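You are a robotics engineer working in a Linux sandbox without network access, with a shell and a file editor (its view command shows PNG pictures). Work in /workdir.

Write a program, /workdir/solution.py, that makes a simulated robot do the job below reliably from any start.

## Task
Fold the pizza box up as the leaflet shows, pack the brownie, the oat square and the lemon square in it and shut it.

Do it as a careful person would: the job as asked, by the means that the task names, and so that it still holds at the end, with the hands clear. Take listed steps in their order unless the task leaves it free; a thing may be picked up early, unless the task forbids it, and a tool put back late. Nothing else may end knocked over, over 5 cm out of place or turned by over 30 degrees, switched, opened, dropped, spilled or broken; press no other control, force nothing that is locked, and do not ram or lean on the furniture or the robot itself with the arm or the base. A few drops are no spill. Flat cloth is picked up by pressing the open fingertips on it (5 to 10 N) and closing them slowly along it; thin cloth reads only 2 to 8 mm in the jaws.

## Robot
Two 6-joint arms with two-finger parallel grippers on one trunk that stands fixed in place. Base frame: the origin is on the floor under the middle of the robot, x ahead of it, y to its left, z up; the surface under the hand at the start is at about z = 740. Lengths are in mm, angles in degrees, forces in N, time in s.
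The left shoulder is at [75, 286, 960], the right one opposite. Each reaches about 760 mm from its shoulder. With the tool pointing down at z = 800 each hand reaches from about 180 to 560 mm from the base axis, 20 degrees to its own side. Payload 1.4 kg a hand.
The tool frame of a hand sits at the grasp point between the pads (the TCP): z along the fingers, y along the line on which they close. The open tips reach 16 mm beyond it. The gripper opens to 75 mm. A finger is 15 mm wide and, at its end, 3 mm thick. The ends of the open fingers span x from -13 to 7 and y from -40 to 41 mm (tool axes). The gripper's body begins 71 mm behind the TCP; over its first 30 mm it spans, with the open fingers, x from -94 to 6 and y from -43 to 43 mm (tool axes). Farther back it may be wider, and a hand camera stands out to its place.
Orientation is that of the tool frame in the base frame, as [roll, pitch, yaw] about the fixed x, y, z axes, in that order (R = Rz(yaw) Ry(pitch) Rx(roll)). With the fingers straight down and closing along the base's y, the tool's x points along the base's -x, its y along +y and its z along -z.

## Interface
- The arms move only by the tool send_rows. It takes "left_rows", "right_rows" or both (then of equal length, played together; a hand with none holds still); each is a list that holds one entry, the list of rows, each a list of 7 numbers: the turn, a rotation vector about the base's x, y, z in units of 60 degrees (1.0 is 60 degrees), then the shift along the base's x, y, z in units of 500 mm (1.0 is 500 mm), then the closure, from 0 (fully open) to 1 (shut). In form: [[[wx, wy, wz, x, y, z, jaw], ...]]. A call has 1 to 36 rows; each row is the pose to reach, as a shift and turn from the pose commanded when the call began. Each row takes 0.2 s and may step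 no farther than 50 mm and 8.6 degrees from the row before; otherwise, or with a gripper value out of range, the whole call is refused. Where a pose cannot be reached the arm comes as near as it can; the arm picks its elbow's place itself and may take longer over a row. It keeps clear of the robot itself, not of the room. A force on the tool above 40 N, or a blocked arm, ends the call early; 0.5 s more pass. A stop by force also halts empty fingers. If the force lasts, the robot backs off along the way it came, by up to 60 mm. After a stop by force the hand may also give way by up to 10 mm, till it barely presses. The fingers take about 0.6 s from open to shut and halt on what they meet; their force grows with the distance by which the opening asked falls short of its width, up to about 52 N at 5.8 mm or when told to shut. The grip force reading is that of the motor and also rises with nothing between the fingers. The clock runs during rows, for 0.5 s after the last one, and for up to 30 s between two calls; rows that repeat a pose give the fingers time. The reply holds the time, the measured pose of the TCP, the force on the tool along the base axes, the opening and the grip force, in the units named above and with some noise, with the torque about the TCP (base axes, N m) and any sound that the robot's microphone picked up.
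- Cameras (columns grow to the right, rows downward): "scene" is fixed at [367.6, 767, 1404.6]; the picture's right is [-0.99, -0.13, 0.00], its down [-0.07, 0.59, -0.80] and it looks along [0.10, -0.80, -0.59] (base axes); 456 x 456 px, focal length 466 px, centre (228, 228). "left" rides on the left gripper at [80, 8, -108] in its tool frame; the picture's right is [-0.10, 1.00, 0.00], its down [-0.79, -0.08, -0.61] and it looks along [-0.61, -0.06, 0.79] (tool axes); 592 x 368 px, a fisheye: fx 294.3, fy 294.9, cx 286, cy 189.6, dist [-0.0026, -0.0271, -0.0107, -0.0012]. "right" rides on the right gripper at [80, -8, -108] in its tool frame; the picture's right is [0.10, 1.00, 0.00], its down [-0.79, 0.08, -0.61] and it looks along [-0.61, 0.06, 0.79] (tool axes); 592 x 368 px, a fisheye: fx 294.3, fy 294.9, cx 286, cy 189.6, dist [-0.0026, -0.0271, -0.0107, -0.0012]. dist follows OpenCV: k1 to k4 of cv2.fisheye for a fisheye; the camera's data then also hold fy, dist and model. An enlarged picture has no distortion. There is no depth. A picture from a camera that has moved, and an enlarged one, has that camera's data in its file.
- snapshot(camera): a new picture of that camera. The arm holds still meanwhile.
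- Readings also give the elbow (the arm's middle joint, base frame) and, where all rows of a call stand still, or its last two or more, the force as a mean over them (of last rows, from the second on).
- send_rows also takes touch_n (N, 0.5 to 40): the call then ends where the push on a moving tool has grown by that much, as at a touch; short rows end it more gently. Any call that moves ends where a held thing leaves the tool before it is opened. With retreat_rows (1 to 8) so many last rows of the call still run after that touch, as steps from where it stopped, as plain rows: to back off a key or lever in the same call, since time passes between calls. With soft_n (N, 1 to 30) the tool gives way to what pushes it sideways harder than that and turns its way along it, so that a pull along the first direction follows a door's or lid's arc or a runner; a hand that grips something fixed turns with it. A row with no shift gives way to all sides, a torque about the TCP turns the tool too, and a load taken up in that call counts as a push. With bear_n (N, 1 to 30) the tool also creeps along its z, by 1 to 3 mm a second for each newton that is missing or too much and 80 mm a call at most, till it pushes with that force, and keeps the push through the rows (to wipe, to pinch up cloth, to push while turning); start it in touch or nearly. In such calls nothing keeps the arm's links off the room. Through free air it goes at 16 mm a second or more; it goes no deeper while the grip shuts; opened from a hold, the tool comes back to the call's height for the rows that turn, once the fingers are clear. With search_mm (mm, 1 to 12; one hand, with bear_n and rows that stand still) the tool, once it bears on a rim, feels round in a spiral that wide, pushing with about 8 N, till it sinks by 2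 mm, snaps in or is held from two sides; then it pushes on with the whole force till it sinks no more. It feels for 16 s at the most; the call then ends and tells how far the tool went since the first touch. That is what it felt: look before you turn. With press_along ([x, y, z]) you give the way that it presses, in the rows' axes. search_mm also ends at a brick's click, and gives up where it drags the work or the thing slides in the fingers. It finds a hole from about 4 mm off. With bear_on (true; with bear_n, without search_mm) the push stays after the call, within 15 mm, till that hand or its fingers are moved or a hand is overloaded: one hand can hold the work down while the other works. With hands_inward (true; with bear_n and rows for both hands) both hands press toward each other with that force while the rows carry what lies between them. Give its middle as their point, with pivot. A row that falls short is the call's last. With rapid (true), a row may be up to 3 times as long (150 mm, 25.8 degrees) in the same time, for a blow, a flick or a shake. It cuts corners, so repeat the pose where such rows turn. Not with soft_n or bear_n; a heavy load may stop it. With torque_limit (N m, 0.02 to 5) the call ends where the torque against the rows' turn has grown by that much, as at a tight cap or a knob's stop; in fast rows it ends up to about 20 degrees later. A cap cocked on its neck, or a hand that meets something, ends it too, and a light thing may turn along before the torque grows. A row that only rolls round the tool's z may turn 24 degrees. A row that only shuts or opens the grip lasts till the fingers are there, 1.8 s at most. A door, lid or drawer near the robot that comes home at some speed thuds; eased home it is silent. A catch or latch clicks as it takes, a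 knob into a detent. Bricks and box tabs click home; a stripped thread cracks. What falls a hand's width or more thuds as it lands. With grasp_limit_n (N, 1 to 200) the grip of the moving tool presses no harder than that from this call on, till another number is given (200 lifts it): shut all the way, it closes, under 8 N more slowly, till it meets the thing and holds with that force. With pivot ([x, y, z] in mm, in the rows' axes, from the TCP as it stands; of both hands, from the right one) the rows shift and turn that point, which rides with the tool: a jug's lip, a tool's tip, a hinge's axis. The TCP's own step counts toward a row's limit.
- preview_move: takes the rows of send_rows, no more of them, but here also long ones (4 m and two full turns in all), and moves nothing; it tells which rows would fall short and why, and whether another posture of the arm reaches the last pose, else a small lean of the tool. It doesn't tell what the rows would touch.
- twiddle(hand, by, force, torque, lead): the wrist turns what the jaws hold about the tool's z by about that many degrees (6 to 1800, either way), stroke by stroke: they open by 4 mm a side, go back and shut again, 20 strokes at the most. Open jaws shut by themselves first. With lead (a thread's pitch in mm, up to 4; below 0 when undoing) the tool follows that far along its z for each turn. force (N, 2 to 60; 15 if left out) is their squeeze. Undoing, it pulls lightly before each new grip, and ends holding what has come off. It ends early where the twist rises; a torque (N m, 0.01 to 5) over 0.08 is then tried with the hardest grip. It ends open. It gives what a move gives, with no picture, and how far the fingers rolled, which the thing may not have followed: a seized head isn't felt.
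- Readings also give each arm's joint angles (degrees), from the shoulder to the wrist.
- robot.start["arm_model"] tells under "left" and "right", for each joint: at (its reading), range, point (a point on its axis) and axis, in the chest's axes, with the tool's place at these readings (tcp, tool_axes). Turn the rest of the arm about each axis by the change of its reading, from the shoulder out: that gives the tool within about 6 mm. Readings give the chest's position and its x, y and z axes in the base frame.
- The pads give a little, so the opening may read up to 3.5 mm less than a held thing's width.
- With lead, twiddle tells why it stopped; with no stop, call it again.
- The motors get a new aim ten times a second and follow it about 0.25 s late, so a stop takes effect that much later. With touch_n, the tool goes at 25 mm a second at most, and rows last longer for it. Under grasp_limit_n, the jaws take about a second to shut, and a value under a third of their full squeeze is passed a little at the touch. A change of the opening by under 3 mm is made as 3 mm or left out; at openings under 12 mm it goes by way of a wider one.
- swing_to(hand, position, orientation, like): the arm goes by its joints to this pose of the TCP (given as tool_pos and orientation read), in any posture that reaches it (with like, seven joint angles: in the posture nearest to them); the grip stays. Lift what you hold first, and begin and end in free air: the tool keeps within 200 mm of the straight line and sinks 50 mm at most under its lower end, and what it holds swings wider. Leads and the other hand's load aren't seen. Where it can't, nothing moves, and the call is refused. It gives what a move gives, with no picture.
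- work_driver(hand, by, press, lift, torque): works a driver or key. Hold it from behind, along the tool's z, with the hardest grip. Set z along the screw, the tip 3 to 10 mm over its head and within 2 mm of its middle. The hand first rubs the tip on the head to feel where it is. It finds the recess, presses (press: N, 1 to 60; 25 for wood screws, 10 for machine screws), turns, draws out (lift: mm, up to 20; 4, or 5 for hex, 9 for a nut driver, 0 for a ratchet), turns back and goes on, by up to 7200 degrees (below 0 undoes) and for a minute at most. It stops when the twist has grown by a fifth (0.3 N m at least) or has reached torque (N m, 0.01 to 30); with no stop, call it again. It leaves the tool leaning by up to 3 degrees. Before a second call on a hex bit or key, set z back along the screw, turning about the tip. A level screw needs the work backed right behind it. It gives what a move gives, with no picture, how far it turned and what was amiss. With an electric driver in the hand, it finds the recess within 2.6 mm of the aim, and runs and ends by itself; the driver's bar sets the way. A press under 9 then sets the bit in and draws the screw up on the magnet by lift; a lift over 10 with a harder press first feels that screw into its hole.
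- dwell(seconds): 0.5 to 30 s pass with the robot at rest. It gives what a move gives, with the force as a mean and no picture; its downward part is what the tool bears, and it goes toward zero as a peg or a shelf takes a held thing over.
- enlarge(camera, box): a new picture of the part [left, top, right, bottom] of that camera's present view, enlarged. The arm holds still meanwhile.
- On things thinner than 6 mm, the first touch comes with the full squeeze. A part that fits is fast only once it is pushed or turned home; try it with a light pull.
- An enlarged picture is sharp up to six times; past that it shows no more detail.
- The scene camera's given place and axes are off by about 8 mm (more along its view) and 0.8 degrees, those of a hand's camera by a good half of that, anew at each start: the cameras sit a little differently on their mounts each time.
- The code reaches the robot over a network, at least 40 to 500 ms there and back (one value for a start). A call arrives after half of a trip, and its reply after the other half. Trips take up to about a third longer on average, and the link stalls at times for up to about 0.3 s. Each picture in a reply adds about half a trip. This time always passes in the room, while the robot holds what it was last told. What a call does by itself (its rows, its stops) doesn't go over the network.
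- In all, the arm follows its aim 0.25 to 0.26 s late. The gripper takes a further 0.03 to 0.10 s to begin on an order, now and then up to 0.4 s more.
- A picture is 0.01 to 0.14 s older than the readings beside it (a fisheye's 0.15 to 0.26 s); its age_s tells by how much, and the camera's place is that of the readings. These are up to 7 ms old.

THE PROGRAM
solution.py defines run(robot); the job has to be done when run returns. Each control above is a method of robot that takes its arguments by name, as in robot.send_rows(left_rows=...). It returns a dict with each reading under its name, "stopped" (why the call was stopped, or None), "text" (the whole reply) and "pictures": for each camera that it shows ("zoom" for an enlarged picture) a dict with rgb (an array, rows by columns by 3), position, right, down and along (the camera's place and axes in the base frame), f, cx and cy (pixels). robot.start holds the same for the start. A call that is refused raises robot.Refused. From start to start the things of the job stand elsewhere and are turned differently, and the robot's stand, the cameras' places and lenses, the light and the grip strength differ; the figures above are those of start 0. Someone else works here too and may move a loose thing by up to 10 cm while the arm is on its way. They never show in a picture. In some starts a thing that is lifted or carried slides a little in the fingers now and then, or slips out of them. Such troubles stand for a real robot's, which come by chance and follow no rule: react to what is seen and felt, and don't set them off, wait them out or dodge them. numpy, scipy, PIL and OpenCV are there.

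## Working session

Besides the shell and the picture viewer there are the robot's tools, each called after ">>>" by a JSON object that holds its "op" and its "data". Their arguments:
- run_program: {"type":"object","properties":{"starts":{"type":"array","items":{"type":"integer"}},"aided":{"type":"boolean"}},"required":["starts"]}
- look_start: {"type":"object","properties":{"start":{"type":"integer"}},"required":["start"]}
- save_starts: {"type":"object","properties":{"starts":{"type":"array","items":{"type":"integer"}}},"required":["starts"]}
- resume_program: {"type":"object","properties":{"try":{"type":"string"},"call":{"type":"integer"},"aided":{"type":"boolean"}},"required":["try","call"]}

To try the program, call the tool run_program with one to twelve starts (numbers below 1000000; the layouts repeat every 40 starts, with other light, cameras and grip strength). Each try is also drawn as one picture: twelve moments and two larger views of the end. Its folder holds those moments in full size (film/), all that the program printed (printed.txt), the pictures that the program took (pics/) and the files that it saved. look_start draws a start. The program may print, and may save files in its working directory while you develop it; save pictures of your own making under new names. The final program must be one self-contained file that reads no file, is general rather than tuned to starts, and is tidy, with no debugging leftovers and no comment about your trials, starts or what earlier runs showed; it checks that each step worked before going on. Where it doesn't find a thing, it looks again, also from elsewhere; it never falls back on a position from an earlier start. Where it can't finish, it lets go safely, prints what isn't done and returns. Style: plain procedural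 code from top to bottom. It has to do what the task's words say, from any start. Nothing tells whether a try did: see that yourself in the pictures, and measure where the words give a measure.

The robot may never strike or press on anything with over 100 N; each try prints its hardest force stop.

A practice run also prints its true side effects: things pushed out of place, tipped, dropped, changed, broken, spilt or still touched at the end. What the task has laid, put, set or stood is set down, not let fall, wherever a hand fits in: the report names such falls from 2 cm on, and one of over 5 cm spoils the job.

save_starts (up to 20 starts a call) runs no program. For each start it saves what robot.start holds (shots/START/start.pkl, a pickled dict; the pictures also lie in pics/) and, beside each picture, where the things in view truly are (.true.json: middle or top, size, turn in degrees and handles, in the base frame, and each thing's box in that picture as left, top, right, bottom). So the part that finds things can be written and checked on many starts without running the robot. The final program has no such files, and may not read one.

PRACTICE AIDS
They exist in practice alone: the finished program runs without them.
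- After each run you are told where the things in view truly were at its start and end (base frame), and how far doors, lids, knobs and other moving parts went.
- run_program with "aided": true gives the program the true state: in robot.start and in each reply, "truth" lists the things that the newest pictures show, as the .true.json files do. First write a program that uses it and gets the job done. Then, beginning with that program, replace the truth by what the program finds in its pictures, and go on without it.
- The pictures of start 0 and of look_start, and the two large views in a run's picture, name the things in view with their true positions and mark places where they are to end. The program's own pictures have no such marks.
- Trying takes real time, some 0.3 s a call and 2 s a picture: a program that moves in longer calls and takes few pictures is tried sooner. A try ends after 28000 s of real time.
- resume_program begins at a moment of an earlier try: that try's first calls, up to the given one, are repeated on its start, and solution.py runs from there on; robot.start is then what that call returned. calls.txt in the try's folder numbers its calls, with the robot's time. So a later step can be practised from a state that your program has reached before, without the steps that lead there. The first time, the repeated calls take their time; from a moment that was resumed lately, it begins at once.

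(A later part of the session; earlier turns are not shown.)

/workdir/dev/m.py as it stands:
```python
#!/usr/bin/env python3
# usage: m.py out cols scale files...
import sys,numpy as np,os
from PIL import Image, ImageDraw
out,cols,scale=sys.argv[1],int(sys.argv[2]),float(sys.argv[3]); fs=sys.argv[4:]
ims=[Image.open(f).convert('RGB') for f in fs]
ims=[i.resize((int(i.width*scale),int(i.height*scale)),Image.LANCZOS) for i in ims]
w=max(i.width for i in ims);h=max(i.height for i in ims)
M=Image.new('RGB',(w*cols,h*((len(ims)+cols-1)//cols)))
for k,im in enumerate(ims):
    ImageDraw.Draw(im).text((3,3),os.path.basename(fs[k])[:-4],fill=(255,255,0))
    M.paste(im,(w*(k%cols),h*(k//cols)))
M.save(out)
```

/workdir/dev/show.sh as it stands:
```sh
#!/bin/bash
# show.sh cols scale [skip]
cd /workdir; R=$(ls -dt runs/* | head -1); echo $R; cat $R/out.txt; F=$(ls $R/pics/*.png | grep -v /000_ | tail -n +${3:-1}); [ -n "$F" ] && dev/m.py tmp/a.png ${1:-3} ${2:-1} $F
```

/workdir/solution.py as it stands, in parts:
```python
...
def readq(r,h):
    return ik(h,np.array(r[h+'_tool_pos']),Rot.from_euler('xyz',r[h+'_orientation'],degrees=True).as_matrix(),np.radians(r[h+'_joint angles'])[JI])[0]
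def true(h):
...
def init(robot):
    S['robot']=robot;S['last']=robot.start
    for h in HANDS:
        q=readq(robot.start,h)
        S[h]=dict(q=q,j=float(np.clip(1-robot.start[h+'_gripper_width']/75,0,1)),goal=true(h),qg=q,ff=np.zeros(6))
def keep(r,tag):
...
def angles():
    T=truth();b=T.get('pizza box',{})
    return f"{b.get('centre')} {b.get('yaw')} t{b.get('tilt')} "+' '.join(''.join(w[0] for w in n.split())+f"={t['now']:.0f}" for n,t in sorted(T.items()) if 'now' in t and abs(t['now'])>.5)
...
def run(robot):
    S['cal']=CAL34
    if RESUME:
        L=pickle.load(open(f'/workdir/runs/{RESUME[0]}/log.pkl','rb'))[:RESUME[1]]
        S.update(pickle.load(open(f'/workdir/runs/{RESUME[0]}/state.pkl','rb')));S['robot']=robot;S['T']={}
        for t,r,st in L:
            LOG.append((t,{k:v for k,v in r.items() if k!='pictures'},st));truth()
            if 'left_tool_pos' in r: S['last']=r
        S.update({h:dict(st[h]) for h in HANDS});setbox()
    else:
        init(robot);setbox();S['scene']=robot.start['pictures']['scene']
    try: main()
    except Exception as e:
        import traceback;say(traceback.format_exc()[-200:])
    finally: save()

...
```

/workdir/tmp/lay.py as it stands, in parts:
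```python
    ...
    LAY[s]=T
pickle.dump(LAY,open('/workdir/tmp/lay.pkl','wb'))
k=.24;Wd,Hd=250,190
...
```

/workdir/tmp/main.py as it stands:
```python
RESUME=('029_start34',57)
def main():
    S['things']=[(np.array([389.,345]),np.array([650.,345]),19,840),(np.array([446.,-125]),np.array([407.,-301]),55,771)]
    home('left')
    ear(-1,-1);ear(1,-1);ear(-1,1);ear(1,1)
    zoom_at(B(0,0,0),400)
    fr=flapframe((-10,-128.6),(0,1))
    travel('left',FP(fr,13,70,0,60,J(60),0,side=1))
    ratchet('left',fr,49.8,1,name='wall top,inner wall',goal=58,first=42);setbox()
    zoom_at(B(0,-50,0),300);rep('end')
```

>>> {"op": "resume_program", "data": {"try": "029_start34", "call": 57, "aided": true}}

```text
start 34: the program ran to its end; ended at 173 s after 4 calls; force stops 0; side effects: bake box lid is still touched; picture: runs/030_start34/film.png
truly, at the start (base frame, mm): pizza box middle [347.0, 99.0, 741.0], turned -90.0 degrees; brownie middle [446.0, -125.0, 761.0], turned 171.0 degrees; pizza box inside top [348.0, 99.0, 743.0], turned -90.0 degrees; oat square middle [426.0, -213.0, 761.0], turned 161.0 degrees; lemon square middle [407.0, -301.0, 761.0], turned 170.0 degrees; pizza box right front ear middle [239.0, -1.0, 741.0], turned to -0.0 degrees (shut 90.0, open 0.0); pizza box front wall middle [241.0, 99.0, 741.0], turned to -0.0 degrees (shut 90.0, open 0.0); pizza box wall top middle [215.0, 99.0, 741.0], turned to -0.0 degrees (shut 90.0, open 0.0); pizza box right side middle [347.0, -2.0, 741.0], turned to 0.0 degrees (shut 90.0, open 0.0); pizza box inner wall middle [188.0, 99.0, 741.0], turned to -0.0 degrees (shut 90.0, open 0.0); pizza box left front ear middle [239.0, 199.0, 741.0], turned to -0.0 degrees (shut 90.0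, open 0.0); pizza box left side middle [347.0, 199.0, 741.0], turned to 0.0 degrees (shut 90.0, open 0.0); pizza box right back ear middle [451.0, -1.0, 741.0], turned to 0.0 degrees (shut 90.0, open 0.0); pizza box back wall middle [452.0, 99.0, 741.0], turned to -0.0 degrees (shut 90.0, open 0.0); serving board middle [426.0, -213.0, 746.0], turned 167.0 degrees; pizza box left back ear middle [451.0, 199.0, 741.0], turned to 0.0 degrees (shut 90.0, open 0.0)
truly, at the end (base frame, mm): pizza box middle [406.0, 150.0, 742.0], turned -92.0 degrees; brownie middle [446.0, -125.0, 761.0], turned 171.0 degrees; pizza box inside top [408.0, 150.0, 743.0], turned -92.0 degrees; oat square middle [426.0, -213.0, 761.0], turned 161.0 degrees; lemon square middle [407.0, -301.0, 761.0], turned 170.0 degrees; pizza box back wall middle [511.0, 147.0, 741.0], turned to -0.1 degrees (shut 90.0, open 0.0); pizza box lid middle [611.0, 144.0, 741.0], turned to 0.1 degrees (shut 90.0, open 0.0); pizza box left back ear middle [513.0, 230.0, 764.0], turned to -8.2 degrees (shut 90.0, open 0.0); pizza box right back ear middle [508.0, 64.0, 764.0], turned to -9.1 degrees (shut 90.0, open 0.0); pizza box left lid wing middle [617.0, 234.0, 742.0], turned to 0.1 degrees (shut 90.0, open 0.0); pizza box right lid wing middle [612.0, 54.0, 742.0], turned to 0.1 degrees (shut 90.0, open 0.0); pizza box lid flap middle [707.0, 142.0, 741.0], turned to 0.0 degrees (shut 90.0, open 0.0); pizza box left side middle [408.0, 229.0, 765.0], turned to 83.7 degrees (shut 90.0, open 0.0); pizza box right side middle [404.0, 71.0, 765.0], turned to 83.5 degrees (shut 90.0, open 0.0); sediment cartridge middle [559.0, 345.0, 790.0], turned -90.0 degrees; pizza box right front ear middle [297.0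, 69.0, 764.0], turned to -8.9 degrees (shut 90.0, open 0.0)
truly, parts that move: pizza box right front ear turns from 90 (shut) to 0 (open) degrees: -0 at the start, -8.9 to -0 on the way, -8.9 at the end; pizza box front wall turns from 90 (shut) to 0 (open) degrees: -0 at the start, -0 to 0.3 on the way, 0.1 at the end; pizza box wall top turns from 90 (shut) to 0 (open) degrees: -0 at the start, -0.1 to -0 on the way, -0.1 at the end; pizza box right side turns from 90 (shut) to 0 (open) degrees: 0 at the start, 0 to 83.9 on the way, 83.5 at the end; pizza box inner wall turns from 90 (shut) to 0 (open) degrees: -0 at the start, -0 to -0 on the way, -0 at the end; pizza box left front ear turns from 90 (shut) to 0 (open) degrees: -0 at the start, -8.1 to -0 on the way, -8.1 at the end; pizza box left side turns from 90 (shut) to 0 (open) degrees: 0 at the start, 0 to 84 on the way, 83.7 at the end; pizza box right back ear turns from 90 (shut) to 0 (open) degrees: 0 at the start, -9.1 to 0 on the way, -9.1 at the end
```

```bash
cd /workdir && dev/show.sh 2 1.3 | cut -c1-210
```

```text
runs/030_start34
ear -1 -1 right [39. 63. 54.] hold [ -0. 160.   3.] [ 0.4 -0.2 -0.9] push [ 0.   0.6 -0.8] [ 0.9 -0.4 -0.3]
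!!! ['right hand out of reach, approached as far as the arm can: row 19 (row 19: the arm would meet the other arm; short by 10.0 mm and 2.0 degrees)']
ile "solution.py", line 108, in play
    if 'out of reach' in r['text']: raise RuntimeError('fell short')
                                    ^^^^^^^^^^^^^^^^^^^^^^^^^^^^^^^^
RuntimeError: fell short

ls: cannot access 'runs/030_start34/pics/*.png': No such file or directory
```

```bash
mkdir -p /workdir/src && cd /workdir && cat > src/a_arm.py <<'E'
"""Fold the pizza box as its leaflet shows, pack the three cakes in it and shut it.

Lengths are in mm, forces in N. The box frame has its origin on the table under the middle of the
box's floor, x across the box and y toward the lid.
"""
import cv2
import numpy as np
from scipy.ndimage import map_coordinates
from scipy.optimize import least_squares
from scipy.spatial import cKDTree
from scipy.spatial.transform import Rotation

HANDS = ('left', 'right')
OTHER = {'left': 'right', 'right': 'left'}
SIGN = {'left': 1, 'right': -1}
TABLE = 740.0
X_AXIS, Y_AXIS, UP = np.eye(3)
DOWN = np.diag([-1.0, 1.0, -1.0])
S = {}  # what is known just now: the robot, its arms, the box and the room round it


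class Setback(Exception):
    """A move or a step did not go as planned."""


def sind(a):
    return np.sin(np.radians(a))


def cosd(a):
    return np.cos(np.radians(a))


def norm(v):
    return np.linalg.norm(v, axis=-1)


def rot(w):
    w = np.asarray(w, float)
    return Rotation.from_rotvec(w.reshape(-1, 3)).as_matrix().reshape(w.shape[:-1] + (3, 3))


def turn(axis, degrees):
    return rot(np.radians(np.asarray(degrees, float))[..., None] * axis)


def rotvec(R):
    return Rotation.from_matrix(R.reshape(-1, 3, 3)).as_rotvec().reshape(R.shape[:-1])


def times(R, v):
    return (R @ np.asarray(v, float)[..., None])[..., 0]


def inverse(R):
    return np.swapaxes(R, -1, -2)


# ---------------------------------------------------------------- the arms

Q_ZERO = np.radians([0, 0, 90, 0, 90, 0])
Q_LOW = np.radians([-148, -88, 2, -88, 2, -118])
Q_HIGH = np.radians([173, 118, 175, 88, 178, 118])
JOINTS = np.array([[60, 0, 919.1], [80, 0, 960], [80, 0, 1224], [325, 0, 1284], [399, 0, 1284], [434.3, 0, 1284]])
TCP = np.array([565.3, 0, 1240])
TOOL = np.array([[0, 0, 1.0], [0, 1, 0], [-1, 0, 0]])
TIP = np.array([0, 0, 14.0])  # the fingertips in the tool frame
MASSES = [(1, 1.24, (80, 0, 1092)), (2, 0.85, (202.5, 0, 1254)), (3, 0.46, (362, 0, 1284)),
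          (4, 0.35, (434.3, 0, 1284)), (5, 0.7, (480.3, 0, 1280))]  # link, kg, place
STIFFNESS = np.array([80, 80, 80, 10, 10, 10.0])  # N m per radian
FRICTION = np.radians([0.3, 0.85, 0.55, 0.3, 0.45, 0.45])  # how far the joints trail their command


def links(hand, q):
    """Turn and shift of each link, and the point and direction of each joint's axis."""
    s = SIGN[hand]
    axes = np.array([[0, 0, -s], [0, 1, 0], [0, 1, 0], [0, 1, 0], [0, 0, s], [-s, 0, 0]], float)
    turns = rot((q - Q_ZERO)[..., None] * axes)
    R, t, out = np.eye(3), np.array([0, 300.0 * s, 0]) + 0 * q[..., :3], []
    for i in range(6):
        point = R @ JOINTS[i] + t
        R = R @ turns[..., i, :, :]
        t = point - R @ JOINTS[i]
        out.append((R, t, point, R @ axes[i]))
    return out


def forward(hand, q):
    R, t = links(hand, q)[5][:2]
    return R @ TCP + t, R @ TOOL


def backward(hand, p, R):
    """Joint angles for a tool pose, and their margin to the limits in degrees (below 0: out of reach)."""
    s = SIGN[hand]
    c = p + R @ [-44, 0, -166.3] - [60, 300 * s, 960]
    az = np.arctan2(c[..., 1], c[..., 0])
    ca, sa = np.cos(az)[..., None], np.sin(az)[..., None]
    M = R @ TOOL.T
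    m0, m1 = ca * M[..., 0, :] + sa * M[..., 1, :], ca * M[..., 1, :] - sa * M[..., 0, :]
    pitch = (np.arctan2(-M[..., 2, 0], m0[..., 0]) + np.pi / 2) % (2 * np.pi) - np.pi / 2
    r, z = np.hypot(c[..., 0], c[..., 1]) - 20 - 74 * np.cos(pitch), c[..., 2] + 74 * np.sin(pitch)
    d = np.hypot(r, z)
    upper = np.arctan2(r, z) - np.arccos(np.clip((264 ** 2 + d * d - 252.24 ** 2) / (528 * d), -1, 1))
    fore = np.arctan2(r - 264 * np.sin(upper), z - 264 * np.cos(upper)) % (2 * np.pi) - np.radians(76.24)
    q = np.stack([-s * az, upper, fore - upper + np.pi / 2, pitch - fore,
                  np.pi / 2 + s * np.arcsin(np.clip(m1[..., 0], -1, 1)), -s * np.arctan2(-m1[..., 2], m1[..., 1])], -1)
    return q, np.minimum(np.degrees(np.minimum(q - Q_LOW, Q_HIGH - q)).min(-1), (514 - d) / 2)


def torques(L, point, force):
    """Joint torques (N m) of a force at a point."""
    return np.stack([(np.cross(axis, point - at) * force).sum(-1) for _, _, at, axis in L], -1) / 1000


def weight_torques(hand, q):
    L = links(hand, q)
    return sum(torques(L, L[i][0] @ c + L[i][1], -9.81 * m * UP) * (np.arange(6) <= i) for i, m, c in MASSES)


def misreading(hand, q):
    """True minus read joint angles: an offset, a bend under the arm's weight and play in the gears."""
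    offset, bend, play = S['errors'][hand]
    tau = weight_torques(hand, q)
    return np.radians(offset + bend * tau + play * np.tanh(tau / 0.05))


def read_joints(hand):
    R = Rotation.from_euler('xyz', S['reply'][hand + '_orientation'], degrees=True).as_matrix()
    return backward(hand, np.array(S['reply'][hand + '_tool_pos']), R)[0]


def true_pose(hand):
    q = read_joints(hand)
    return forward(hand, q + misreading(hand, q))


def opening(hand):
    return S['reply'][hand + '_gripper_width']


def take_over(hand, w):
    """Go on from where the arm is read to be."""
    q = read_joints(hand)
    S[hand] = dict(sent=q, aim=q + misreading(hand, q), lead=np.zeros(6), w=w, F=np.zeros(3), off=np.zeros(3))


# ---------------------------------------------------------------- moving

def pose(p, R, w=None, off=TIP, F=(0, 0, 0), n=0):
    """A waypoint: the tool's point `off` is at p and pushes with F; the jaws are w apart; n rows lead there."""
    return dict(p=np.array(p, float), R=R, w=w, off=np.array(off, float), F=np.array(F, float), n=n)


def on_box(way):
    c, R = S['place']
    return [dict(k, p=c + R @ k['p'], R=R @ k['R'], F=R @ k['F']) for k in way]


def tool_poses(way):
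    return np.array([k['p'] - k['R'] @ k['off'] for k in way]), np.array([k['R'] for k in way])


def send(hand, Q, W, **options):
    """Play joint targets and openings as rows."""
    arm, rows = S[hand], []
    p, R = forward(hand, np.vstack([arm['sent'], Q]))
    parts = np.maximum(norm(np.diff(p, axis=0)) / 44, np.degrees(norm(rotvec(R[1:] @ inverse(R[:-1])))) / 7.8)
    for a, b, w, m in zip(np.vstack([arm['sent'], Q]), Q, W, parts.astype(int) + 1):
        rows += [np.r_[a + (b - a) * (i + 1) / m, w] for i in range(m)]
    for first in range(0, len(rows), 36):
        chunk = np.array(rows[first:first + 36])
        (p0, R0), (p, R) = forward(hand, arm['sent']), forward(hand, chunk[:, :6])
        table = np.c_[np.degrees(rotvec(R @ R0.T)) / 60, (p - p0) / 500, np.clip(1 - chunk[:, 6] / 75, 0, 1)]
        S['reply'] = reply = S['robot'].send_rows(**{hand + '_rows': [table.tolist()]}, **options)
        arm['sent'], arm['w'] = chunk[-1, :6], chunk[-1, 6]
        if reply['stopped'] or 'out of reach' in reply['text']:
            take_over(hand, arm['w'] if arm['w'] == 0 else opening(hand))
            raise Setback(reply['stopped'] or 'the %s arm fell short' % hand)


def follow(hand, Q, W, push=0, wait=0, **options):
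    """Take the arm through the true joint angles Q, allowing for misreading and friction."""
    arm, lead = S[hand], []
    for step in np.diff(np.vstack([arm['aim'], Q]), axis=0):
        arm['lead'] = np.clip(arm['lead'] + 3 * step, -FRICTION, FRICTION)
        lead.append(arm['lead'])
    arm['aim'] = Q[-1]
    Q = np.clip(Q - misreading(hand, Q) + lead + push, Q_LOW + 0.02, Q_HIGH - 0.02)
    send(hand, np.vstack([Q] + [Q[-1]] * wait), list(W) + [W[-1]] * wait, **options)


def move(hand, way, step=30, swing=6.5, **options):
    """Go straight from waypoint to waypoint; the soft joints are aimed beyond them to give the forces."""
    arm, rows = S[hand], []
    (p, R), w, F, off = forward(hand, arm['aim']), arm['w'], arm['F'], arm['off']
    for k in way:
        start, v = p + R @ k['off'], rotvec(k['R'] @ R.T)
        far = max(norm(k['p'] - start), norm(k['p'] - k['R'] @ k['off'] - p))
        n = k['n'] or int(max(far / step, np.degrees(norm(v)) / swing, norm(k['F'] - F) / 3.5)) + 1
        w = w if k['w'] is None else k['w']
        for t in np.arange(1, n + 1) / n:
            Rt, c = rot(v * t) @ R, start + (k['p'] - start) * t
            rows.append((c - Rt @ k['off'], Rt, w, c + Rt @ (off - k['off']) * (1 - t), F + (k['F'] - F) * t))
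        p, R, F, off = rows[-1][0], rows[-1][1], k['F'], k['off']
    P, R, W, touch, forces = (np.array(column) for column in zip(*rows))
    Q, margin = backward(hand, P, R)
    if margin.min() < -1:
        raise Setback('a pose is beyond the %s arm' % hand)
    push = torques(links(hand, Q), touch, forces) / STIFFNESS
    push *= np.minimum(1, 100 / (norm(forward(hand, Q + push)[0] - P) + 1e-9))[:, None]
    arm['F'], arm['off'] = F, off
    follow(hand, Q, W, push, **options)


def work(hand, way, **options):
    move(hand, on_box(way), **options)


def pushing(hand):
    """The force with which the tool pushes, from how far the joints stay behind their command."""
    q, trust = read_joints(hand), 1 / np.array([0.4, 1.3, 0.8, 0.1, 0.08, 0.08])
    p, R = forward(hand, q)
    J = torques(links(hand, q), p + R @ S[hand]['off'], np.eye(3)).T
    return np.linalg.lstsq(J * trust[:, None], STIFFNESS * (S[hand]['sent'] - q) * trust, rcond=None)[0]


E
cat > src/b_box.py <<'E'
# ---------------------------------------------------------------- the box

def mirrored(half):
    return half + [(-x, y) for x, y in half[::-1]]


def flipped(s, outline):
    return [(s * x, y) for x, y in outline]


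# Each panel: its parent, a point of its crease, the way out from there and its outline, all as it lies flat.
PANELS = {'floor': (None, (0, 0), (0, 1), mirrored([(76.5, 81.6), (76.5, -81.6)])),
          'front wall': ('floor', (0, -81.6), (0, -1), mirrored([(76.3, -81.6), (76.3, -128.6)])),
          'wall top': ('front wall', (0, -128.6), (0, -1), mirrored([(72.4, -128.6), (72, -135.3)])),
          'inner wall': ('wall top', (0, -135.3), (0, -1), mirrored([(72, -135.3), (69.6, -178.4)])),
          'back wall': ('floor', (0, 81.6), (0, 1), mirrored([(75.5, 128.9), (75.5, 81.6)])),
          'lid': ('back wall', (0, 128.9), (0, 1), mirrored([(72, 280.4), (72, 128.9)])),
          'lid flap': ('lid', (0, 280.4), (0, 1), mirrored([(54.8, 318.5), (66.4, 280.4)]))}
SIDE = {-1: 'left', 1: 'right'}
for s, name in SIDE.items():
    PANELS[name + ' side'] = ('floor', (76.5 * s, 0), (s, 0), flipped(
        s, [(76.5, 78.25), (121.9, 78.25), (121.9, -78.25), (76.5, -78.25)]))
    PANELS[name + ' front ear'] = (name + ' side', (0, -78.25), (0, -1), flipped(
        s, [(78.6, -78.25), (119.9, -78.25), (119.8, -117.2), (109.6, -136.9), (78.6, -136.9)]))
    PANELS[name + ' back ear'] = (name + ' side', (0, 78.25), (0, 1), flipped(
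        s, [(78.7, 78.25), (78.7, 131.9), (110.5, 131.9), (120, 112.4), (120, 78.25)]))
    PANELS[name + ' lid wing'] = ('lid', (72 * s, 0), (s, 0), flipped(
        s, [(72, 273), (109.7, 258.1), (109.8, 176.7), (102.6, 162.3), (94.8, 150), (86.9, 141.1), (79, 135.9),
            (72, 134.2)]))


def panel_frames(angles):
    """Turn and shift that take each panel from flat to its place in the box frame."""
    frames = {}
    for name, (parent, crease, out, _) in PANELS.items():
        R0, t0 = frames[parent] if parent else (np.eye(3), np.zeros(3))
        crease, R = np.array([*crease, 1.5]), turn(np.array([out[1], -out[0], 0.0]), angles.get(name, 0))
        frames[name] = (R0 @ R, t0 + R0 @ (crease - R @ crease))
    return frames


def spread(outline, step=8):
    """Points all over a panel."""
    P = np.array(outline, 'f4')
    grid = np.mgrid[P[:, 0].min():P[:, 0].max():step, P[:, 1].min():P[:, 1].max():step].reshape(2, -1).T
    points = [p for p in grid if cv2.pointPolygonTest(P, (float(p[0]), float(p[1])), False) > 0]
    for a, b in zip(P, np.roll(P, 1, 0)):
        points += list(np.linspace(a, b, int(norm(b - a) / step) + 2))
    return np.c_[points, np.full(len(points), 1.5)]


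PANEL_POINTS = {name: spread(panel[3]) for name, panel in PANELS.items()}


def card_points(angles, skip=()):
    return np.vstack([PANEL_POINTS[name] @ R.T + t for name, (R, t) in panel_frames(angles).items() if name not in skip])


def to_box(p):
    return (p - S['place'][0]) @ S['place'][1]


def from_box(p):
    return np.asarray(p, float) @ S['place'][1].T + S['place'][0]


# ---------------------------------------------------------------- keeping clear

# The arm as balls (x, y, z, radius): a finger and the gripper in the tool frame, the rest on its links.
FINGER = np.array([(0, 2, 8, 6), (-8, 5, -15, 13), (-15, 9, -44, 20), (-50, 10, -50, 15), (-82, 11, -56, 15)], float)
PALM = np.array([(-20, 22, -78, 24), (-68, 22, -78, 24), (-20, -22, -78, 24), (-68, -22, -78, 24), (-44, 0, -105, 32),
                 (-44, 0, -135, 32), (-44, 0, -166, 32), (92, 0, -120, 22), (20, 0, -118, 10), (55, 0, -119, 10)], float)
LIMBS = {3: np.array([(399, 0, 1319, 33), (399, 0, 1349, 33), (325, 0, 1284, 38), (362, 0, 1314, 38)], float),
         2: np.array([(x, 0, 1284, 35) for x in (275, 225, 175, 125, 80)], float),
         1: np.array([(80, 0, z, 40) for z in (1224, 1145, 1066)], float)}
RADII = np.vstack([FINGER, FINGER, PALM, *LIMBS.values()])[:, 3]
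CELL, MAP_CORNER, MAP_SHAPE = 4.0, np.array([0, -700.0]), (250, 350)  # the map of the table


def balls(hand, q, w):
    L = links(hand, q)
    R, p = L[5][0] @ TOOL, L[5][0] @ TCP + L[5][1]
    finger = FINGER[:, :3] + np.asarray(w, float)[..., None, None] * [0, 0.5, 0] + 0 * p[..., None, :]
    tool = np.concatenate([finger, finger * [1, -1, 1], PALM[:, :3] + 0 * p[..., None, :]], -2)
    limbs = [B[:, :3] @ inverse(L[i][0]) + L[i][1][..., None, :] for i, B in LIMBS.items()]
    return np.concatenate([tool @ inverse(R) + p[..., None, :]] + limbs, -2)


def on_map(distances, P):
    cell = np.clip(((P[..., :2] - MAP_CORNER) / CELL + 0.5).astype(int), 0, np.array(MAP_SHAPE) - 1)
    return distances[cell[..., 0], cell[..., 1]]


def room(hand, B):
    """Least distance of the balls from the robot's body, the table and the things on it."""
    body = np.minimum(np.hypot(np.maximum(B[..., 0] - 161, 0), np.maximum(B[..., 2] - 857, 0)),
                      np.hypot(B[..., 0] - 60, B[..., 1] - 300 * SIGN[hand]) - 57)
    body[..., -6:] = 999
    table = B[..., 2] - TABLE - 3
    table[..., [0, 1, 5, 6]] = 999
    d = np.minimum(body, table)
    for distances, top in S['things']:
        d = np.minimum(d, np.hypot(on_map(distances, B), np.maximum(B[..., 2] - top, 0)))
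    return (d - RADII).min(-1)


def off_card(B, angles=None, skip=()):
    """Least distance of the balls from the panels that stand up."""
    P = card_points(angles or S['angles'], skip)
    P = np.vstack([from_box(P[P[:, 2] > 8]), np.zeros(3)])
    return (np.minimum(cKDTree(P).query(B, distance_upper_bound=120)[0], 120) - RADII).min(-1)


def apart(B, other):
    """Least distance of the balls from those of the other arm, in any of its poses."""
    A, C = B.reshape(-1, 3).astype('f4'), other.reshape(-1, 3).astype('f4')
    d = np.sqrt(np.maximum((A * A).sum(1)[:, None] + (C * C).sum(1) - 2 * A @ C.T, 0))
    d -= np.tile(RADII, len(C) // len(RADII)).astype('f4')
    return (d.min(1).reshape(B.shape[:-1]) - RADII).min(-1)


def arm_now(hand):
    """The arm where it is and where it is aimed."""
    return balls(hand, np.array([S[hand]['aim'], S[hand]['sent']]), S[hand]['w'])


def between(points):
    return np.vstack([np.linspace(a, b, int(np.degrees(abs(b - a).max()) / 3.5) + 2)[1:]
                      for a, b in zip(points[:-1], points[1:])])


def raised(hand, p, R, z):
    """Joint angles at the highest place up to z over a pose that the arm reaches."""
    Q, margin = backward(hand, p + np.linspace(0, max(z - p[2], 0), 9)[:, None] * UP, R + np.zeros((9, 1, 1)))
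    return Q[max(np.cumprod(margin > 2).sum() - 1, 0)]


def travel(hand, target, load=0):
    """Go to a waypoint in free air by a route that keeps clear of everything; a load hangs that far down."""
    arm, dice = S[hand], np.random.default_rng(0)
    w = arm['w'] if target['w'] is None else target['w']
    start, end = forward(hand, arm['aim']), (target['p'] - target['R'] @ target['off'], target['R'])
    goal, margin = backward(hand, *end)
    if margin < -1:
        raise Setback('a pose is beyond the %s arm' % hand)
    other, best = arm_now(OTHER[hand]), (-np.inf, None)
    for attempt in range(160):
        heights = [0, 860, 900, 950][attempt] + np.zeros(2) if attempt < 4 else dice.uniform(800, 1000, 2)
        a, b = raised(hand, *start, heights[0]), raised(hand, *end, heights[1])
        middle = (a + b) / 2 + (attempt > 3) * dice.normal(0, [0.3, 0.35, 0.25, 0.3, 0.25, 0.2])
        Q = between([arm['aim'], a, np.clip(middle, Q_LOW + 0.1, Q_HIGH - 0.1), b, goal])
        B = balls(hand, Q, max(w, arm['w']))
        tips = forward(hand, Q)[0][:, 2] - 14 - load - TABLE
        clear = np.min([room(hand, B) * 2, off_card(B - load * UP) * 1.5, apart(B, other) - 5, tips], 0)
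        score = clear.min() - min(clear[0], clear[-1], 30)
        if score > best[0]:
            best = (score, Q)
        if score > -3:
            break
    if best[0] < -20:
        raise Setback('no clear way for the %s arm' % hand)
    p, R = forward(hand, np.vstack([arm['aim'], best[1]]))
    cost = np.cumsum(np.maximum(norm(np.diff(p, axis=0)) / 38, np.degrees(norm(rotvec(R[1:] @ inverse(R[:-1])))) / 7.2))
    at = np.linspace(0, cost[-1], int(cost[-1]) + 2)[1:]
    Q = np.array([np.interp(at, np.r_[0, cost], np.r_[first, column]) for first, column in zip(arm['aim'], best[1].T)]).T
    arm['F'], arm['off'] = np.zeros(3), target['off']
    follow(hand, Q, [w] * len(Q))


def park(hand):
    travel(hand, pose([280, 340 * SIGN[hand], 950], DOWN, 75))


E
cat > src/z_dev.py <<'E'
# ---- dev only
import pickle,time
np.set_printoptions(precision=1,suppress=True,linewidth=170)
LOG=[];OUT=[];TRUTH={};RESUME=None
def say(*a): OUT.append(' '.join(str(x) for x in a))
def note(r):
    TRUTH.update({t['name'].replace('pizza box ',''):t for t in r.get('truth',[])})
class Spy:
    def __init__(s,r): s.r=r;s.start=r.start;s.Refused=r.Refused
    def __getattr__(s,n):
        def f(**k):
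            if LOG: LOG[-1][2]=state()
            r=getattr(s.r,n)(**k);LOG.append([n,r,None]);note(r)
            lines=[l for l in r['text'].split('\n') if l and not l.startswith(('left_','right_','chest','time','left joints','right joints','stops so'))]
            if n=='send_rows' and lines: say('!!',len(LOG),' '.join(lines)[:170])
            return r
        return f
def state(): return {k:(dict(v) if isinstance(v,dict) and k!='reply' else v) for k,v in S.items() if k not in('robot','things','reply','views','free')}
def true_angles(): return {n:t['now'] for n,t in TRUTH.items() if 'now' in t}
def tr():
    b=TRUTH.get('pizza box')
    if not b: return ''
    return f"{b['centre'][0]:.0f},{b['centre'][1]:.0f},{b['yaw']:.0f}"+(f" t{b['tilt']:.0f} " if b.get('tilt') else ' ')+' '.join(''.join(w[0] for w in n.split())+f"{a:.0f}" for n,a in sorted(true_angles().items()) if abs(a)>.5 and (abs(a-SEEN.get(n,0))>1.5) and not SEEN.update({n:a}))
SEEN={}
def rep(tag,*hs):
    t=''
    for h in hs:
        p,R=true_pose(h);g,GR=forward(h,S[h]['aim']);off=S[h]['off'];BR=S['place'][1]
        f=lambda v:','.join(f'{x:.0f}' for x in v)
        t+=f" {h[0]} {f(to_box(g+GR@off))} e{f((p+R@off-g-GR@off)@BR)} F{f(pushing(h)@BR)} w{opening(h):.1f}"
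    say(len(LOG),tag+t,'|',tr())
def setbox():
    b=TRUTH['pizza box'];S['place']=(np.array([*b['centre'][:2],740.]),turn(UP,b['yaw']));S['angles']=true_angles()
def zoom_at(P,mm):
    cam=S['scene'];d=from_box(P)-cam['position'];z=d@cam['along']
    u=np.array([cam['cx']+cam['f']*(d@cam['right'])/z,cam['cy']+cam['f']*(d@cam['down'])/z]);r=cam['f']*mm/2/z
    u=np.clip(u,r,456-r)
    return S['robot'].enlarge(camera='scene',box=[int(b) for b in(u[0]-r,u[1]-r,u[0]+r,u[1]+r)])
CAL34={'left':np.array([[-0.03,0.05,-0.2,-0.85,0.97,-0.78],[0,-0.02,0.24,-0.05,-0.45,0],[0,0.01,-0.02,0.13,0.03,0.06]]),
 'right':np.array([[-0.91,0.57,-0.25,-0.35,-0.75,-1.6],[0,0.01,0.19,-0.15,-0.11,0.03],[0,0.06,-0.03,0.54,0.04,0.83]])}
def things34():
    S['things']=[]
    for a,b,r,top in(((389,345),(700,345),19,840),((446,-125),(407,-301),55,771)):
        m=np.ones(MAP_SHAPE,'u1');f=lambda p:tuple(int(v) for v in((np.array(p)-MAP_CORNER)/CELL)[::-1])
        cv2.line(m,f(a),f(b),0,int(r/2));S['things'].append((cv2.distanceTransform(m,cv2.DIST_L2,5)*CELL,top))
def run(robot):
    S['robot']=Spy(robot);S['reply']=robot.start
    if RESUME:
        d=f'/workdir/runs/{RESUME[0]}/';L=pickle.load(open(d+'log.pkl','rb'))[:RESUME[1]];S.update(pickle.load(open(d+'state.pkl','rb')))
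        for t,r,st in L:
            LOG.append([t,{k:v for k,v in r.items() if k!='pictures'},st]);note(r)
            if 'left_tool_pos' in r: S['reply']=r
        if 'qg' in st['left']:
            S['errors']=CAL34
            for h in HANDS: o=st[h];S[h]=dict(sent=o['q'],aim=backward(h,*o['goal'])[0],lead=o['ff'],w=75*(1-o['j']),F=o.get('F',np.zeros(3)),off=o.get('off',np.zeros(3)))
            for k in [k for k in S if k in('T','last','cal','Bp','BR','held')]: del S[k]
        else: S.update(st)
    else:
        note(robot.start);S['scene']=robot.start['pictures']['scene']
    try: main()
    except Exception as e:
        import traceback;say(traceback.format_exc()[-330:])
    finally:
        if LOG: LOG[-1][2]=state()
        pickle.dump(LOG,open('log.pkl','wb'));open('out.txt','w').write('\n'.join(OUT)+'\n')
        pickle.dump({k:v for k,v in S.items() if k!='robot'},open('state.pkl','wb'))
E
cat > src/e_fold.py <<'E'
E
cat > dev/mk.sh <<'E'
#!/bin/bash
cd /workdir; cat src/[a-y]_*.py src/z_dev.py tmp/main.py > solution.py
E
cat > dev/dry.py <<'E'
#!/usr/bin/env python3
# dry run of solution.py's main with an ideal robot (needs RESUME)
import os,sys,re
src=open('/workdir/solution.py').read();os.chdir('/workdir/tmp');exec(src)
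class Rb:
    Refused=Exception;start={};t=0
    def rep(s):
        r=dict(S['reply']);r['stopped']=None;r['text']='';r['truth']=[];r['pictures']={}
        return r
    def send_rows(s,**k):
        for h in HANDS:
            if h+'_rows' not in k: continue
            B=balls(h,S[h]['aim'],S[h]['w']);a=apart(B,arm_now(OTHER[h]));r=room(h,B);m=backward(h,*forward(h,S[h]['aim']))[1]
            if a<28 or r<5 or m<2: say('   ?',len(LOG)+1,h,'margin',round(float(m)),'room',round(float(r)),'apart',round(float(a)))
            s.t+=.5+.2*len(k[h+'_rows'][0])
        return s.rep()
    def snapshot(s,**k): return s.rep()
    enlarge=snapshot
rep=lambda *a:None
rb=Rb();run(rb);print(open('out.txt').read(),'time',round(rb.t))
E
python3 - <<'E'
import sys
exec(open('/workdir/src/a_arm.py').read());exec(open('/workdir/src/b_box.py').read())
N=dict(globals());O={}
for f in 'k1 k2 k3 k4 k6'.split(): exec(open(f'/workdir/dev/{f}.py').read(),O)
for h in HANDS:
    q=np.array([.4,.6,1.3,.5,1.2,.7]);p,R=forward(h,q);p2,R2=O['fk'](h,q)
    print(abs(p-p2).max(),abs(R-R2).max(),abs(backward(h,p,R)[0]-q).max(),abs(weight_torques(h,q)-O['grav'](h,q)).max(),abs(balls(h,q,30)-O['balls'](h,p,R,30)[0]).max())
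E
```

```text
4.547473508864641e-13 1.6653345369377348e-16 1.3625244901227518e-05 1.7763568394002505e-15 0.3301252125825158
4.547473508864641e-13 1.6653345369377348e-16 1.3625244901227518e-05 1.7763568394002505e-15 0.3301252125825158
```

```bash
cd /workdir && for r in 022 023 024 025 026; do echo $r; grep -E "squeeze|tilt|fold|flat|back" runs/${r}_start34/out.txt | sed 's/l \[.*\] e/e/; s/| \[.*t0//' | cut -c1-120 | head -24; done | head -90
```

```text
022
023
22 fold 132 42 31 [-0.3, 4.5, 18.2] e[ 3.7 -0.8 -2.3] F[ 3.3 0.6 -14.9] w31  ls=131
024
22 fold 132 42 31 [-4.2, 7.0, 19.2] e[ 3.6 -2.2 -2.4] F[ 3.2 0.7 -15.1] w31  ls=131
23 flat 158 19 31 [2.6, 3.0, 20.5] e[-12.6 -1.8 -0.9] F[ 4.7 -0.8 -21.3] w31  ls=134
26 squeeze 11.2 e[ 4.3 -0.4 -1.2] F[ -2.5 0.1 -16.6] w55  ls=75
27 tilt e[-11.9 -1.4 -4.9] F[ 1.2 -0.3 -14.6] w40  ls=75 rs=6
29 squeeze 10.3 e[ 4.7 0.6 -1. ] F[ -2.9 0.5 -16.4] w49  ls=75 rs=6
30 tilt e[-1. 0.1 -4.5] F[ -2.1 -0.4 -13.4] w43  ls=75 rs=50
32 squeeze 10.7 e[ 5.5 1.8 -0.6] F[ -2.7 0.3 -15.6] w42  ls=75 rs=17
33 tilt e[ 1.7 0.8 -2.7] F[ -2.4 -0.1 -13.5] w41  ls=75 rs=65
34 back e[-0.5 -0.5 -1.3] F[-0.1 -0.1 1.3] w75  ls=75 rs=30
36 fold 88 42 50 [0.6, -4.4, 18.5] e[-1.1 0.4 -3.5] F[ -4.4 0. -13.4] w49  ls=74 rs=75
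39 fold 115 42 37 [0.4, -4.9, 16.8] e[-2.2 -1.5 -3.4] F[ -3.8 0.2 -14. ] w37  ls=74 rs=111
42 fold 132 42 31 [0.9, -2.7, 18.9] e[-3.2 -0.5 -3.3] F[ -3.1 -0. -15.1] w31  ls=74 rs=130
43 flat 158 19 31 [-2.2, -4.8, 17.2] e[ 9.9 -1.2 -2.5] F[ -5.6 0.2 -19.2] w31  ls=74 rs=131
025
026
47 fold 132 42 40 [-3.4, 5.8, 18.5] e[ 5.4 -2.2 -2.3] F[ 2.9 0.8 -15.1] w39  ls=134 rs=73
48 flat 160 30 20 [1.4, 0.5, 23.0] e[ 0.4 -1.8 3.7] F[ 2.3 -0.7 -26.3] w22  lbe=-24 lfe=-23 ls=148 rs=73
51 fold 132 42 40 [-1.2, -3.6, 19.7] e[-5.1 -1.6 -3.7] F[ -2.1 -0.1 -16.3] w39  lbe=-8 lfe=-8 ls=84 rs=132
52 flat 160 30 20 [-0.2, -1.2, 22.1] e[-2.9 -1.1 1. ] F[ -1.1 -0.5 -26.5] w22  lbe=-8 lfe=-8 ls=84 rbe=-26 rfe=-26 rs=14
```

```bash
cd /workdir && cat > src/e_fold.py <<'E'
# ---------------------------------------------------------------- folding

LEANS = np.array([turn(UP, a) @ turn(Y_AXIS, lean) @ turn(UP, spin - a) @ DOWN for lean in (0, 15, 28, 40, 50)
                  for a in (range(0, 360, 30) if lean else [0]) for spin in range(0, 360, 30)])
SHUT_TIPS = np.array([(x, y * s, z - 14) for z, edge, y in ((14, -6, 3), (6, -13, 4), (-2, -20, 5), (-10, -27, 6), (-18, -34, 9))
                      for x in (7, edge) for s in (1, -1)], float)


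def flap_grip(crease, inward, length, side, pitch=0):
    """How a hand stands astride a flap: `side` tells which finger is the inner one."""
    inward = np.array([*inward, 0.0])
    R = np.array([np.cross(inward * side, -UP), inward * side, -UP]).T @ turn(Y_AXIS, pitch)
    return dict(crease=np.array([*crease, 1.5]), inward=inward, length=length, side=side, R=R, heel=-4 * np.sign(pitch))


def astride(g, a, z, tilt, span, w, press=0, along=0, finger=1, n=0):
    """The inner fingertip (finger -1: the outer) a inside the crease and z over it; a tilt lifts the outer one."""
    return pose(g['crease'] + a * g['inward'] + z * UP, turn(np.cross(UP, g['inward']), tilt) @ g['R'], w,
                (g['heel'], finger * g['side'] * (span / 2 + 1), 14), along * g['inward'] - press * UP, n)


def ratchet(hand, g, tilts=(30, 45, 48), goal=26):
    L, a, level = g['length'], 13, -4.5
    wide = L + 16
    travel(hand, on_box([astride(g, a, 60, level, wide, wide)])[0])
    work(hand, [astride(g, a, 12, level, wide, wide), astride(g, a, 1.5, level, wide, wide, n=2),
                astride(g, a, 1.5, level, wide, wide, 17, 2)])
    rep('press', hand)
    done, span = 0, L
    for attempt in range(7):
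        work(hand, [astride(g, a, 1.5, level, span + a - 3, 0, 17, 2)], wait=6, grasp_limit_n=9)
        rep('squeeze', hand)
        span, a, tilt = opening(hand), 4, tilts[done]
        work(hand, [astride(g, a, 1.5, tilt, span, 0, 17)], swing=5)
        rep('tilt', hand)
        done += sum(true_angles()[n] for n in g['names']) > tilt - 8
        if done == len(tilts):
            break
        work(hand, [astride(g, a, 1.5, tilt, wide - 4, wide - 4, 17, n=2), astride(g, a, 1.5, level, wide - 4, None, 17)])
        span = min(span, L)
    work(hand, [astride(g, a, 1.5, tilt, wide, wide, 17, n=3), astride(g, a, 1.5, tilt - 10, wide, None, 5),
                astride(g, 15, 10, 10, wide, None), astride(g, 25, 20, 2, 75, 75, n=3)])
    rep('back', hand)


def stroke_way(g, start, end, top=42, press=17):
    L = g['length']
    a = min(68 - L * cosd(start), L + 11)

    def point(angle, r):
        return np.array([-r * cosd(angle) - 1.5 * sind(angle), r * sind(angle) - 1.5 * cosd(angle)])

    def polar(v):
        return norm(v), np.degrees(np.arctan2(v[1], -v[0]))

    last = min(end, 90 + top)
    (d0, e0), (d1, e1) = polar(point(start, L) - [a, 1.5]), polar(point(last, L) - [a, 1.5])
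    first_depth, last_depth = d0 * sind(e0 - 2), max(8, d1 * sind(e1 - top))
    way = [astride(g, a, 55, 2, 75, 75), astride(g, a, 10, 2, 75, 75), astride(g, a, 1.5, 2, 75, 75, n=2),
           astride(g, a, 1.5, 2, 75, 75, press)]
    for t in np.linspace(0, 1, int((last - start) / 6) + 1):
        d, e = polar(point(start + t * (last - start), L) - [a, 1.5])
        depth = first_depth + t * (last_depth - first_depth)
        w, tilt = np.sqrt(d * d - depth * depth) - 1, min(top, e - np.degrees(np.arcsin(depth / d)))
        way.append(astride(g, a, 1.5, tilt, w, w, press, 3))
    for i, angle in enumerate(np.linspace(last, end, int((end - last) / 4) + 1)[1:]):
        tip = point(angle, L - last_depth)
        d, e = polar(tip - [a, 3])
        w, tilt = d - 2, min(top, e)
        way.append(astride(g, *tip, tilt, w, w, min(24, press + (angle - last) / 1.5), 7 * (180 - angle) / 45, -1, 1 if i else 3))
    back = [astride(g, a, 1.5, tilt, w, w, 12), astride(g, a, 1.5, 12, 70, 70, 12, n=7), astride(g, a, 1.5, 12, 70, 70),
            astride(g, a, 55, 5, 70, 70)]
    return way, back


def stroke(hand, g, start, end):
    way, back = stroke_way(g, start, end)
    work(hand, way, wait=1, grasp_limit_n=40)
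    rep(f'fold {end}', hand)
    work(hand, back)
    rep('off', hand)


def drag(hand, at, to, yaw, R, press=11):
    start, c = on_box([pose([*at, 3], R, 60)])[0], np.array([*to, TABLE])
    end = pose(c + turn(UP, yaw) @ [*at, 3], turn(UP, yaw) @ R, 60)
    way = end['p'] - start['p']
    down, pull = -press * UP, 0.45 * press * way / max(norm(way), 8)
    travel(hand, dict(start, p=start['p'] + 70 * UP))
    move(hand, [dict(start, p=start['p'] + 10 * UP), start, dict(start, F=down)])
    move(hand, [dict(start, F=down + pull), dict(end, F=down + pull)], step=10, swing=2)
    move(hand, [dict(end, F=down, n=2), end, dict(end, p=end['p'] + 60 * UP)])
    setbox();rep('drag', hand)


def holds(hand, spots, angles):
    """Ways to press the blank down with shut fingers at one of the spots: score, point, turn and balls."""
    R, c = np.tile(LEANS, (len(spots), 1, 1)), np.repeat(from_box([(*s, 3) for s in spots]), len(LEANS), 0)
    Q, margin = backward(hand, c - R @ TIP, R)
    R, c, Q, margin = (v[margin > 6] for v in (R, c, Q, margin))
    B = balls(hand, Q, 0)
    score = np.minimum((margin - 3) * 3, room(hand, B) * 2)
    for lift in (0, 25, 50):
        score[score > 10] = np.minimum(score[score > 10], 3 * off_card(B[score > 10] + lift * UP, angles))
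    score, c, R, Q, B = (v[score > 10] for v in (score, c, R, Q, B))
    return score, c, R, B, balls(hand, Q + torques(links(hand, Q), c, -12 * UP) / STIFFNESS, 0)


def hold_down(hand, c, R, press=12):
    travel(hand, pose(c + 70 * UP, R, 0))
    move(hand, [pose(c + 10 * UP, R), pose(c, R), pose(c, R, F=-press * UP)], grasp_limit_n=20)


def lift_off(hand, height=80):
    p, R = forward(hand, S[hand]['aim'])
    move(hand, [pose(p + R @ TIP, R), pose(p + R @ TIP + height * UP, R)])


def ear_name(sx, sy):
    return SIDE[sx] + (' front ear' if sy < 0 else ' back ear')


def pushes(hand, sx, sy, angles, end=145, z=24, r=37):
    """The best ways to sweep an ear round with shut fingers: score, way and balls."""
    angle = np.r_[-8, -8, np.linspace(0, end, 10), 110, 80, 55, 55]
    gap, lift = np.r_[12, 12, np.zeros(12), 3, 3], np.r_[55, np.zeros(14), 55]
    along = np.stack([-sx * sind(angle), sy * cosd(angle), 0 * angle], 1)
    out = np.stack([sx * cosd(angle), sy * sind(angle), 0 * angle], 1)
    tips = SHUT_TIPS @ inverse(S['place'][1].T @ LEANS)
    bulge = -((tips * (tips[..., 2:] + z < 46)) @ out.T).min(1)
    C = from_box([78 * sx, 78.25 * sy, z] + r * along + out * (1.5 + gap + bulge)[..., None] + lift[:, None] * UP)
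    F = -out * np.r_[0, 0, 0.4 * angle[2:12] + 10, 35, 5, 0, 0][:, None] * 2.4 / r @ S['place'][1].T
    R = LEANS[:, None].repeat(6, 1)
    Q, margin = backward(hand, C[:, [0, 1, 4, 7, 9, 11]] - R @ TIP, R)
    good = np.flatnonzero(margin.min(1) > 6)
    B = balls(hand, Q[good], 0)
    score = np.min([(margin[good].min(1) - 3) * 3, room(hand, B).min(1) * 2,
                    3 * off_card(B[:, 2:], angles, [ear_name(sx, sy)]).min(1) + 15], 0)
    score = np.minimum(score, 45) - bulge[good, 11] - 10 * LEANS[good, 2, 2] - 10
    return [(score[i], [pose(c, LEANS[good[i]], 0, F=f) for c, f in zip(C[good[i]], F)], B[i])
            for i in np.argsort(-score)[:48:8]]


def fold_ear(sx, sy):
    best, spots = (-np.inf,), [(x, y) for x in (-35, 0, 35) for y in (-160, -112, -30, 0, 30, 112, 160)]
    for hand in HANDS:
        score, c, R, B, B2 = holds(OTHER[hand], spots, S['angles'])
        for own, way, balls_ in pushes(hand, sx, sy, S['angles']) if len(score) else []:
            gap = np.minimum(apart(B, balls_), apart(B2, balls_)) - 15
            total = np.minimum(np.minimum(score, gap), min(own, 36)) + 0.02 * (np.minimum(score, 60) + np.minimum(gap, 60))
            i = total.argmax()
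            if total[i] > best[0]:
                best = (total[i], hand, way, c[i], R[i])
    total, hand, way, c, R = best
    say('ear',sx,sy,hand,round(total),'hold',to_box(c),R[:,2],'push',way[0]['R'][:,2],way[0]['R'][:,0])
    hold_down(OTHER[hand], c, R)
    travel(hand, way[0])
    move(hand, way[1:12])
    rep('turned', hand)
    move(hand, way[12:])
    rep('off', hand)
    park(hand)
    lift_off(OTHER[hand])
    park(OTHER[hand])


E
cat > tmp/main.py <<'E'
RESUME=('029_start34',57)
def main():
    things34();setbox();park('left')
    for e in((-1,-1),(1,-1),(-1,1),(1,1)): fold_ear(*e);setbox()
    zoom_at((0,0,0),400)
    g=flap_grip((-10,-128.6),(0,1),49.8,1);g['names']=['wall top','inner wall']
    ratchet('left',g,(42,48));setbox()
    zoom_at((0,-50,0),300);rep('end')
E
dev/mk.sh; time python3 dev/dry.py
```

```text
ear -1 -1 left 32 hold [-35. 112.   3.] [ 0.   0.8 -0.6] push [ 0.2 -0.1 -1. ] [ 0.   1.  -0.1]
ear 1 -1 right 38 hold [  0. 112.   3.] [ 0.2 -0.4 -0.9] push [ 0.3 -0.  -1. ] [ 0.5 -0.9  0.1]
   ? 71 right margin 29 room 49 apart 26
ear -1 1 left 38 hold [  35. -160.    3.] [ 0.   0.5 -0.9] push [ 0.2  0.4 -0.9] [-0.5  0.8  0.2]
ear 1 1 left 38 hold [  35. -160.    3.] [ 0.   0.5 -0.9] push [-0.  -0.6 -0.8] [-0.5  0.7 -0.6]
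 time 150
real	0m14.993s
user	0m20.029s
sys	0m2.288s
```

>>> {"op": "resume_program", "data": {"try": "029_start34", "call": 57, "aided": true}}

```text
start 34: the program ran to its end; ended at 223 s after 19 calls; force stops 0; side effects: bake box inner is still touched; picture: runs/031_start34/film.png
truly, at the start (base frame, mm): pizza box middle [347.0, 99.0, 741.0], turned -90.0 degrees; brownie middle [446.0, -125.0, 761.0], turned 171.0 degrees; pizza box inside top [348.0, 99.0, 743.0], turned -90.0 degrees; oat square middle [426.0, -213.0, 761.0], turned 161.0 degrees; lemon square middle [407.0, -301.0, 761.0], turned 170.0 degrees; pizza box right front ear middle [239.0, -1.0, 741.0], turned to -0.0 degrees (shut 90.0, open 0.0); pizza box front wall middle [241.0, 99.0, 741.0], turned to -0.0 degrees (shut 90.0, open 0.0); pizza box wall top middle [215.0, 99.0, 741.0], turned to -0.0 degrees (shut 90.0, open 0.0); pizza box right side middle [347.0, -2.0, 741.0], turned to 0.0 degrees (shut 90.0, open 0.0); pizza box inner wall middle [188.0, 99.0, 741.0], turned to -0.0 degrees (shut 90.0, open 0.0); pizza box left front ear middle [239.0, 199.0, 741.0], turned to -0.0 degrees (shut 90.0, open 0.0); pizza box left side middle [347.0, 199.0, 741.0], turned to 0.0 degrees (shut 90.0, open 0.0); pizza box right back ear middle [451.0, -1.0, 741.0], turned to 0.0 degrees (shut 90.0, open 0.0); pizza box back wall middle [452.0, 99.0, 741.0], turned to -0.0 degrees (shut 90.0, open 0.0); serving board middle [426.0, -213.0, 746.0], turned 167.0 degrees; pizza box left back ear middle [451.0, 199.0, 741.0], turned to 0.0 degrees (shut 90.0, open 0.0)
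truly, at the end (base frame, mm): pizza box middle [441.0, 125.0, 742.0], turned -77.0 degrees; brownie middle [446.0, -125.0, 761.0], turned 171.0 degrees; pizza box inside top [442.0, 126.0, 743.0], turned -77.0 degrees; oat square middle [426.0, -213.0, 761.0], turned 161.0 degrees; lemon square middle [407.0, -301.0, 761.0], turned 170.0 degrees; pizza box inner wall middle [286.0, 90.0, 741.0], turned to 0.2 degrees (shut 90.0, open 0.0); pizza box wall top middle [312.0, 96.0, 741.0], turned to -0.2 degrees (shut 90.0, open 0.0); pizza box right front ear middle [356.0, 43.0, 767.0], turned to 39.3 degrees (shut 90.0, open 0.0); pizza box front wall middle [338.0, 102.0, 742.0], turned to -0.0 degrees (shut 90.0, open 0.0); pizza box left front ear middle [319.0, 177.0, 765.0], turned to 2.0 degrees (shut 90.0, open 0.0); pizza box right side middle [458.0, 48.0, 765.0], turned to 82.9 degrees (shut 90.0, open 0.0); pizza box left side middle [423.0, 202.0, 765.0], turned to 84.0 degrees (shut 90.0, open 0.0); carbon cartridge middle [389.0, 345.0, 790.0], turned -90.0 degrees; mineral cartridge middle [474.0, 345.0, 790.0], turned -90.0 degrees; seal ring middle [349.0, 493.0, 762.0], turned -90.0 degrees; pizza box right back ear middle [561.0, 67.0, 764.0], turned to -9.1 degrees (shut 90.0, open 0.0)
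truly, parts that move: pizza box right front ear turns from 90 (shut) to 0 (open) degrees: -0 at the start, -8.9 to 82.1 on the way, 39.3 at the end; pizza box front wall turns from 90 (shut) to 0 (open) degrees: -0 at the start, -0 to 0.3 on the way, -0 at the end; pizza box wall top turns from 90 (shut) to 0 (open) degrees: -0 at the start, -0.2 to 1.1 on the way, -0.2 at the end; pizza box right side turns from 90 (shut) to 0 (open) degrees: 0 at the start, 0 to 89 on the way, 82.9 at the end; pizza box inner wall turns from 90 (shut) to 0 (open) degrees: -0 at the start, -0 to 1.3 on the way, 0.2 at the end; pizza box left front ear turns from 90 (shut) to 0 (open) degrees: -0 at the start, -8.1 to 2.1 on the way, 2 at the end; pizza box left side turns from 90 (shut) to 0 (open) degrees: 0 at the start, 0 to 99.1 on the way, 84 at the end; pizza box right back ear turns from 90 (shut) to 0 (open) degrees: 0 at the start, -9.1 to 0 on the way, -9.1 at the end
```

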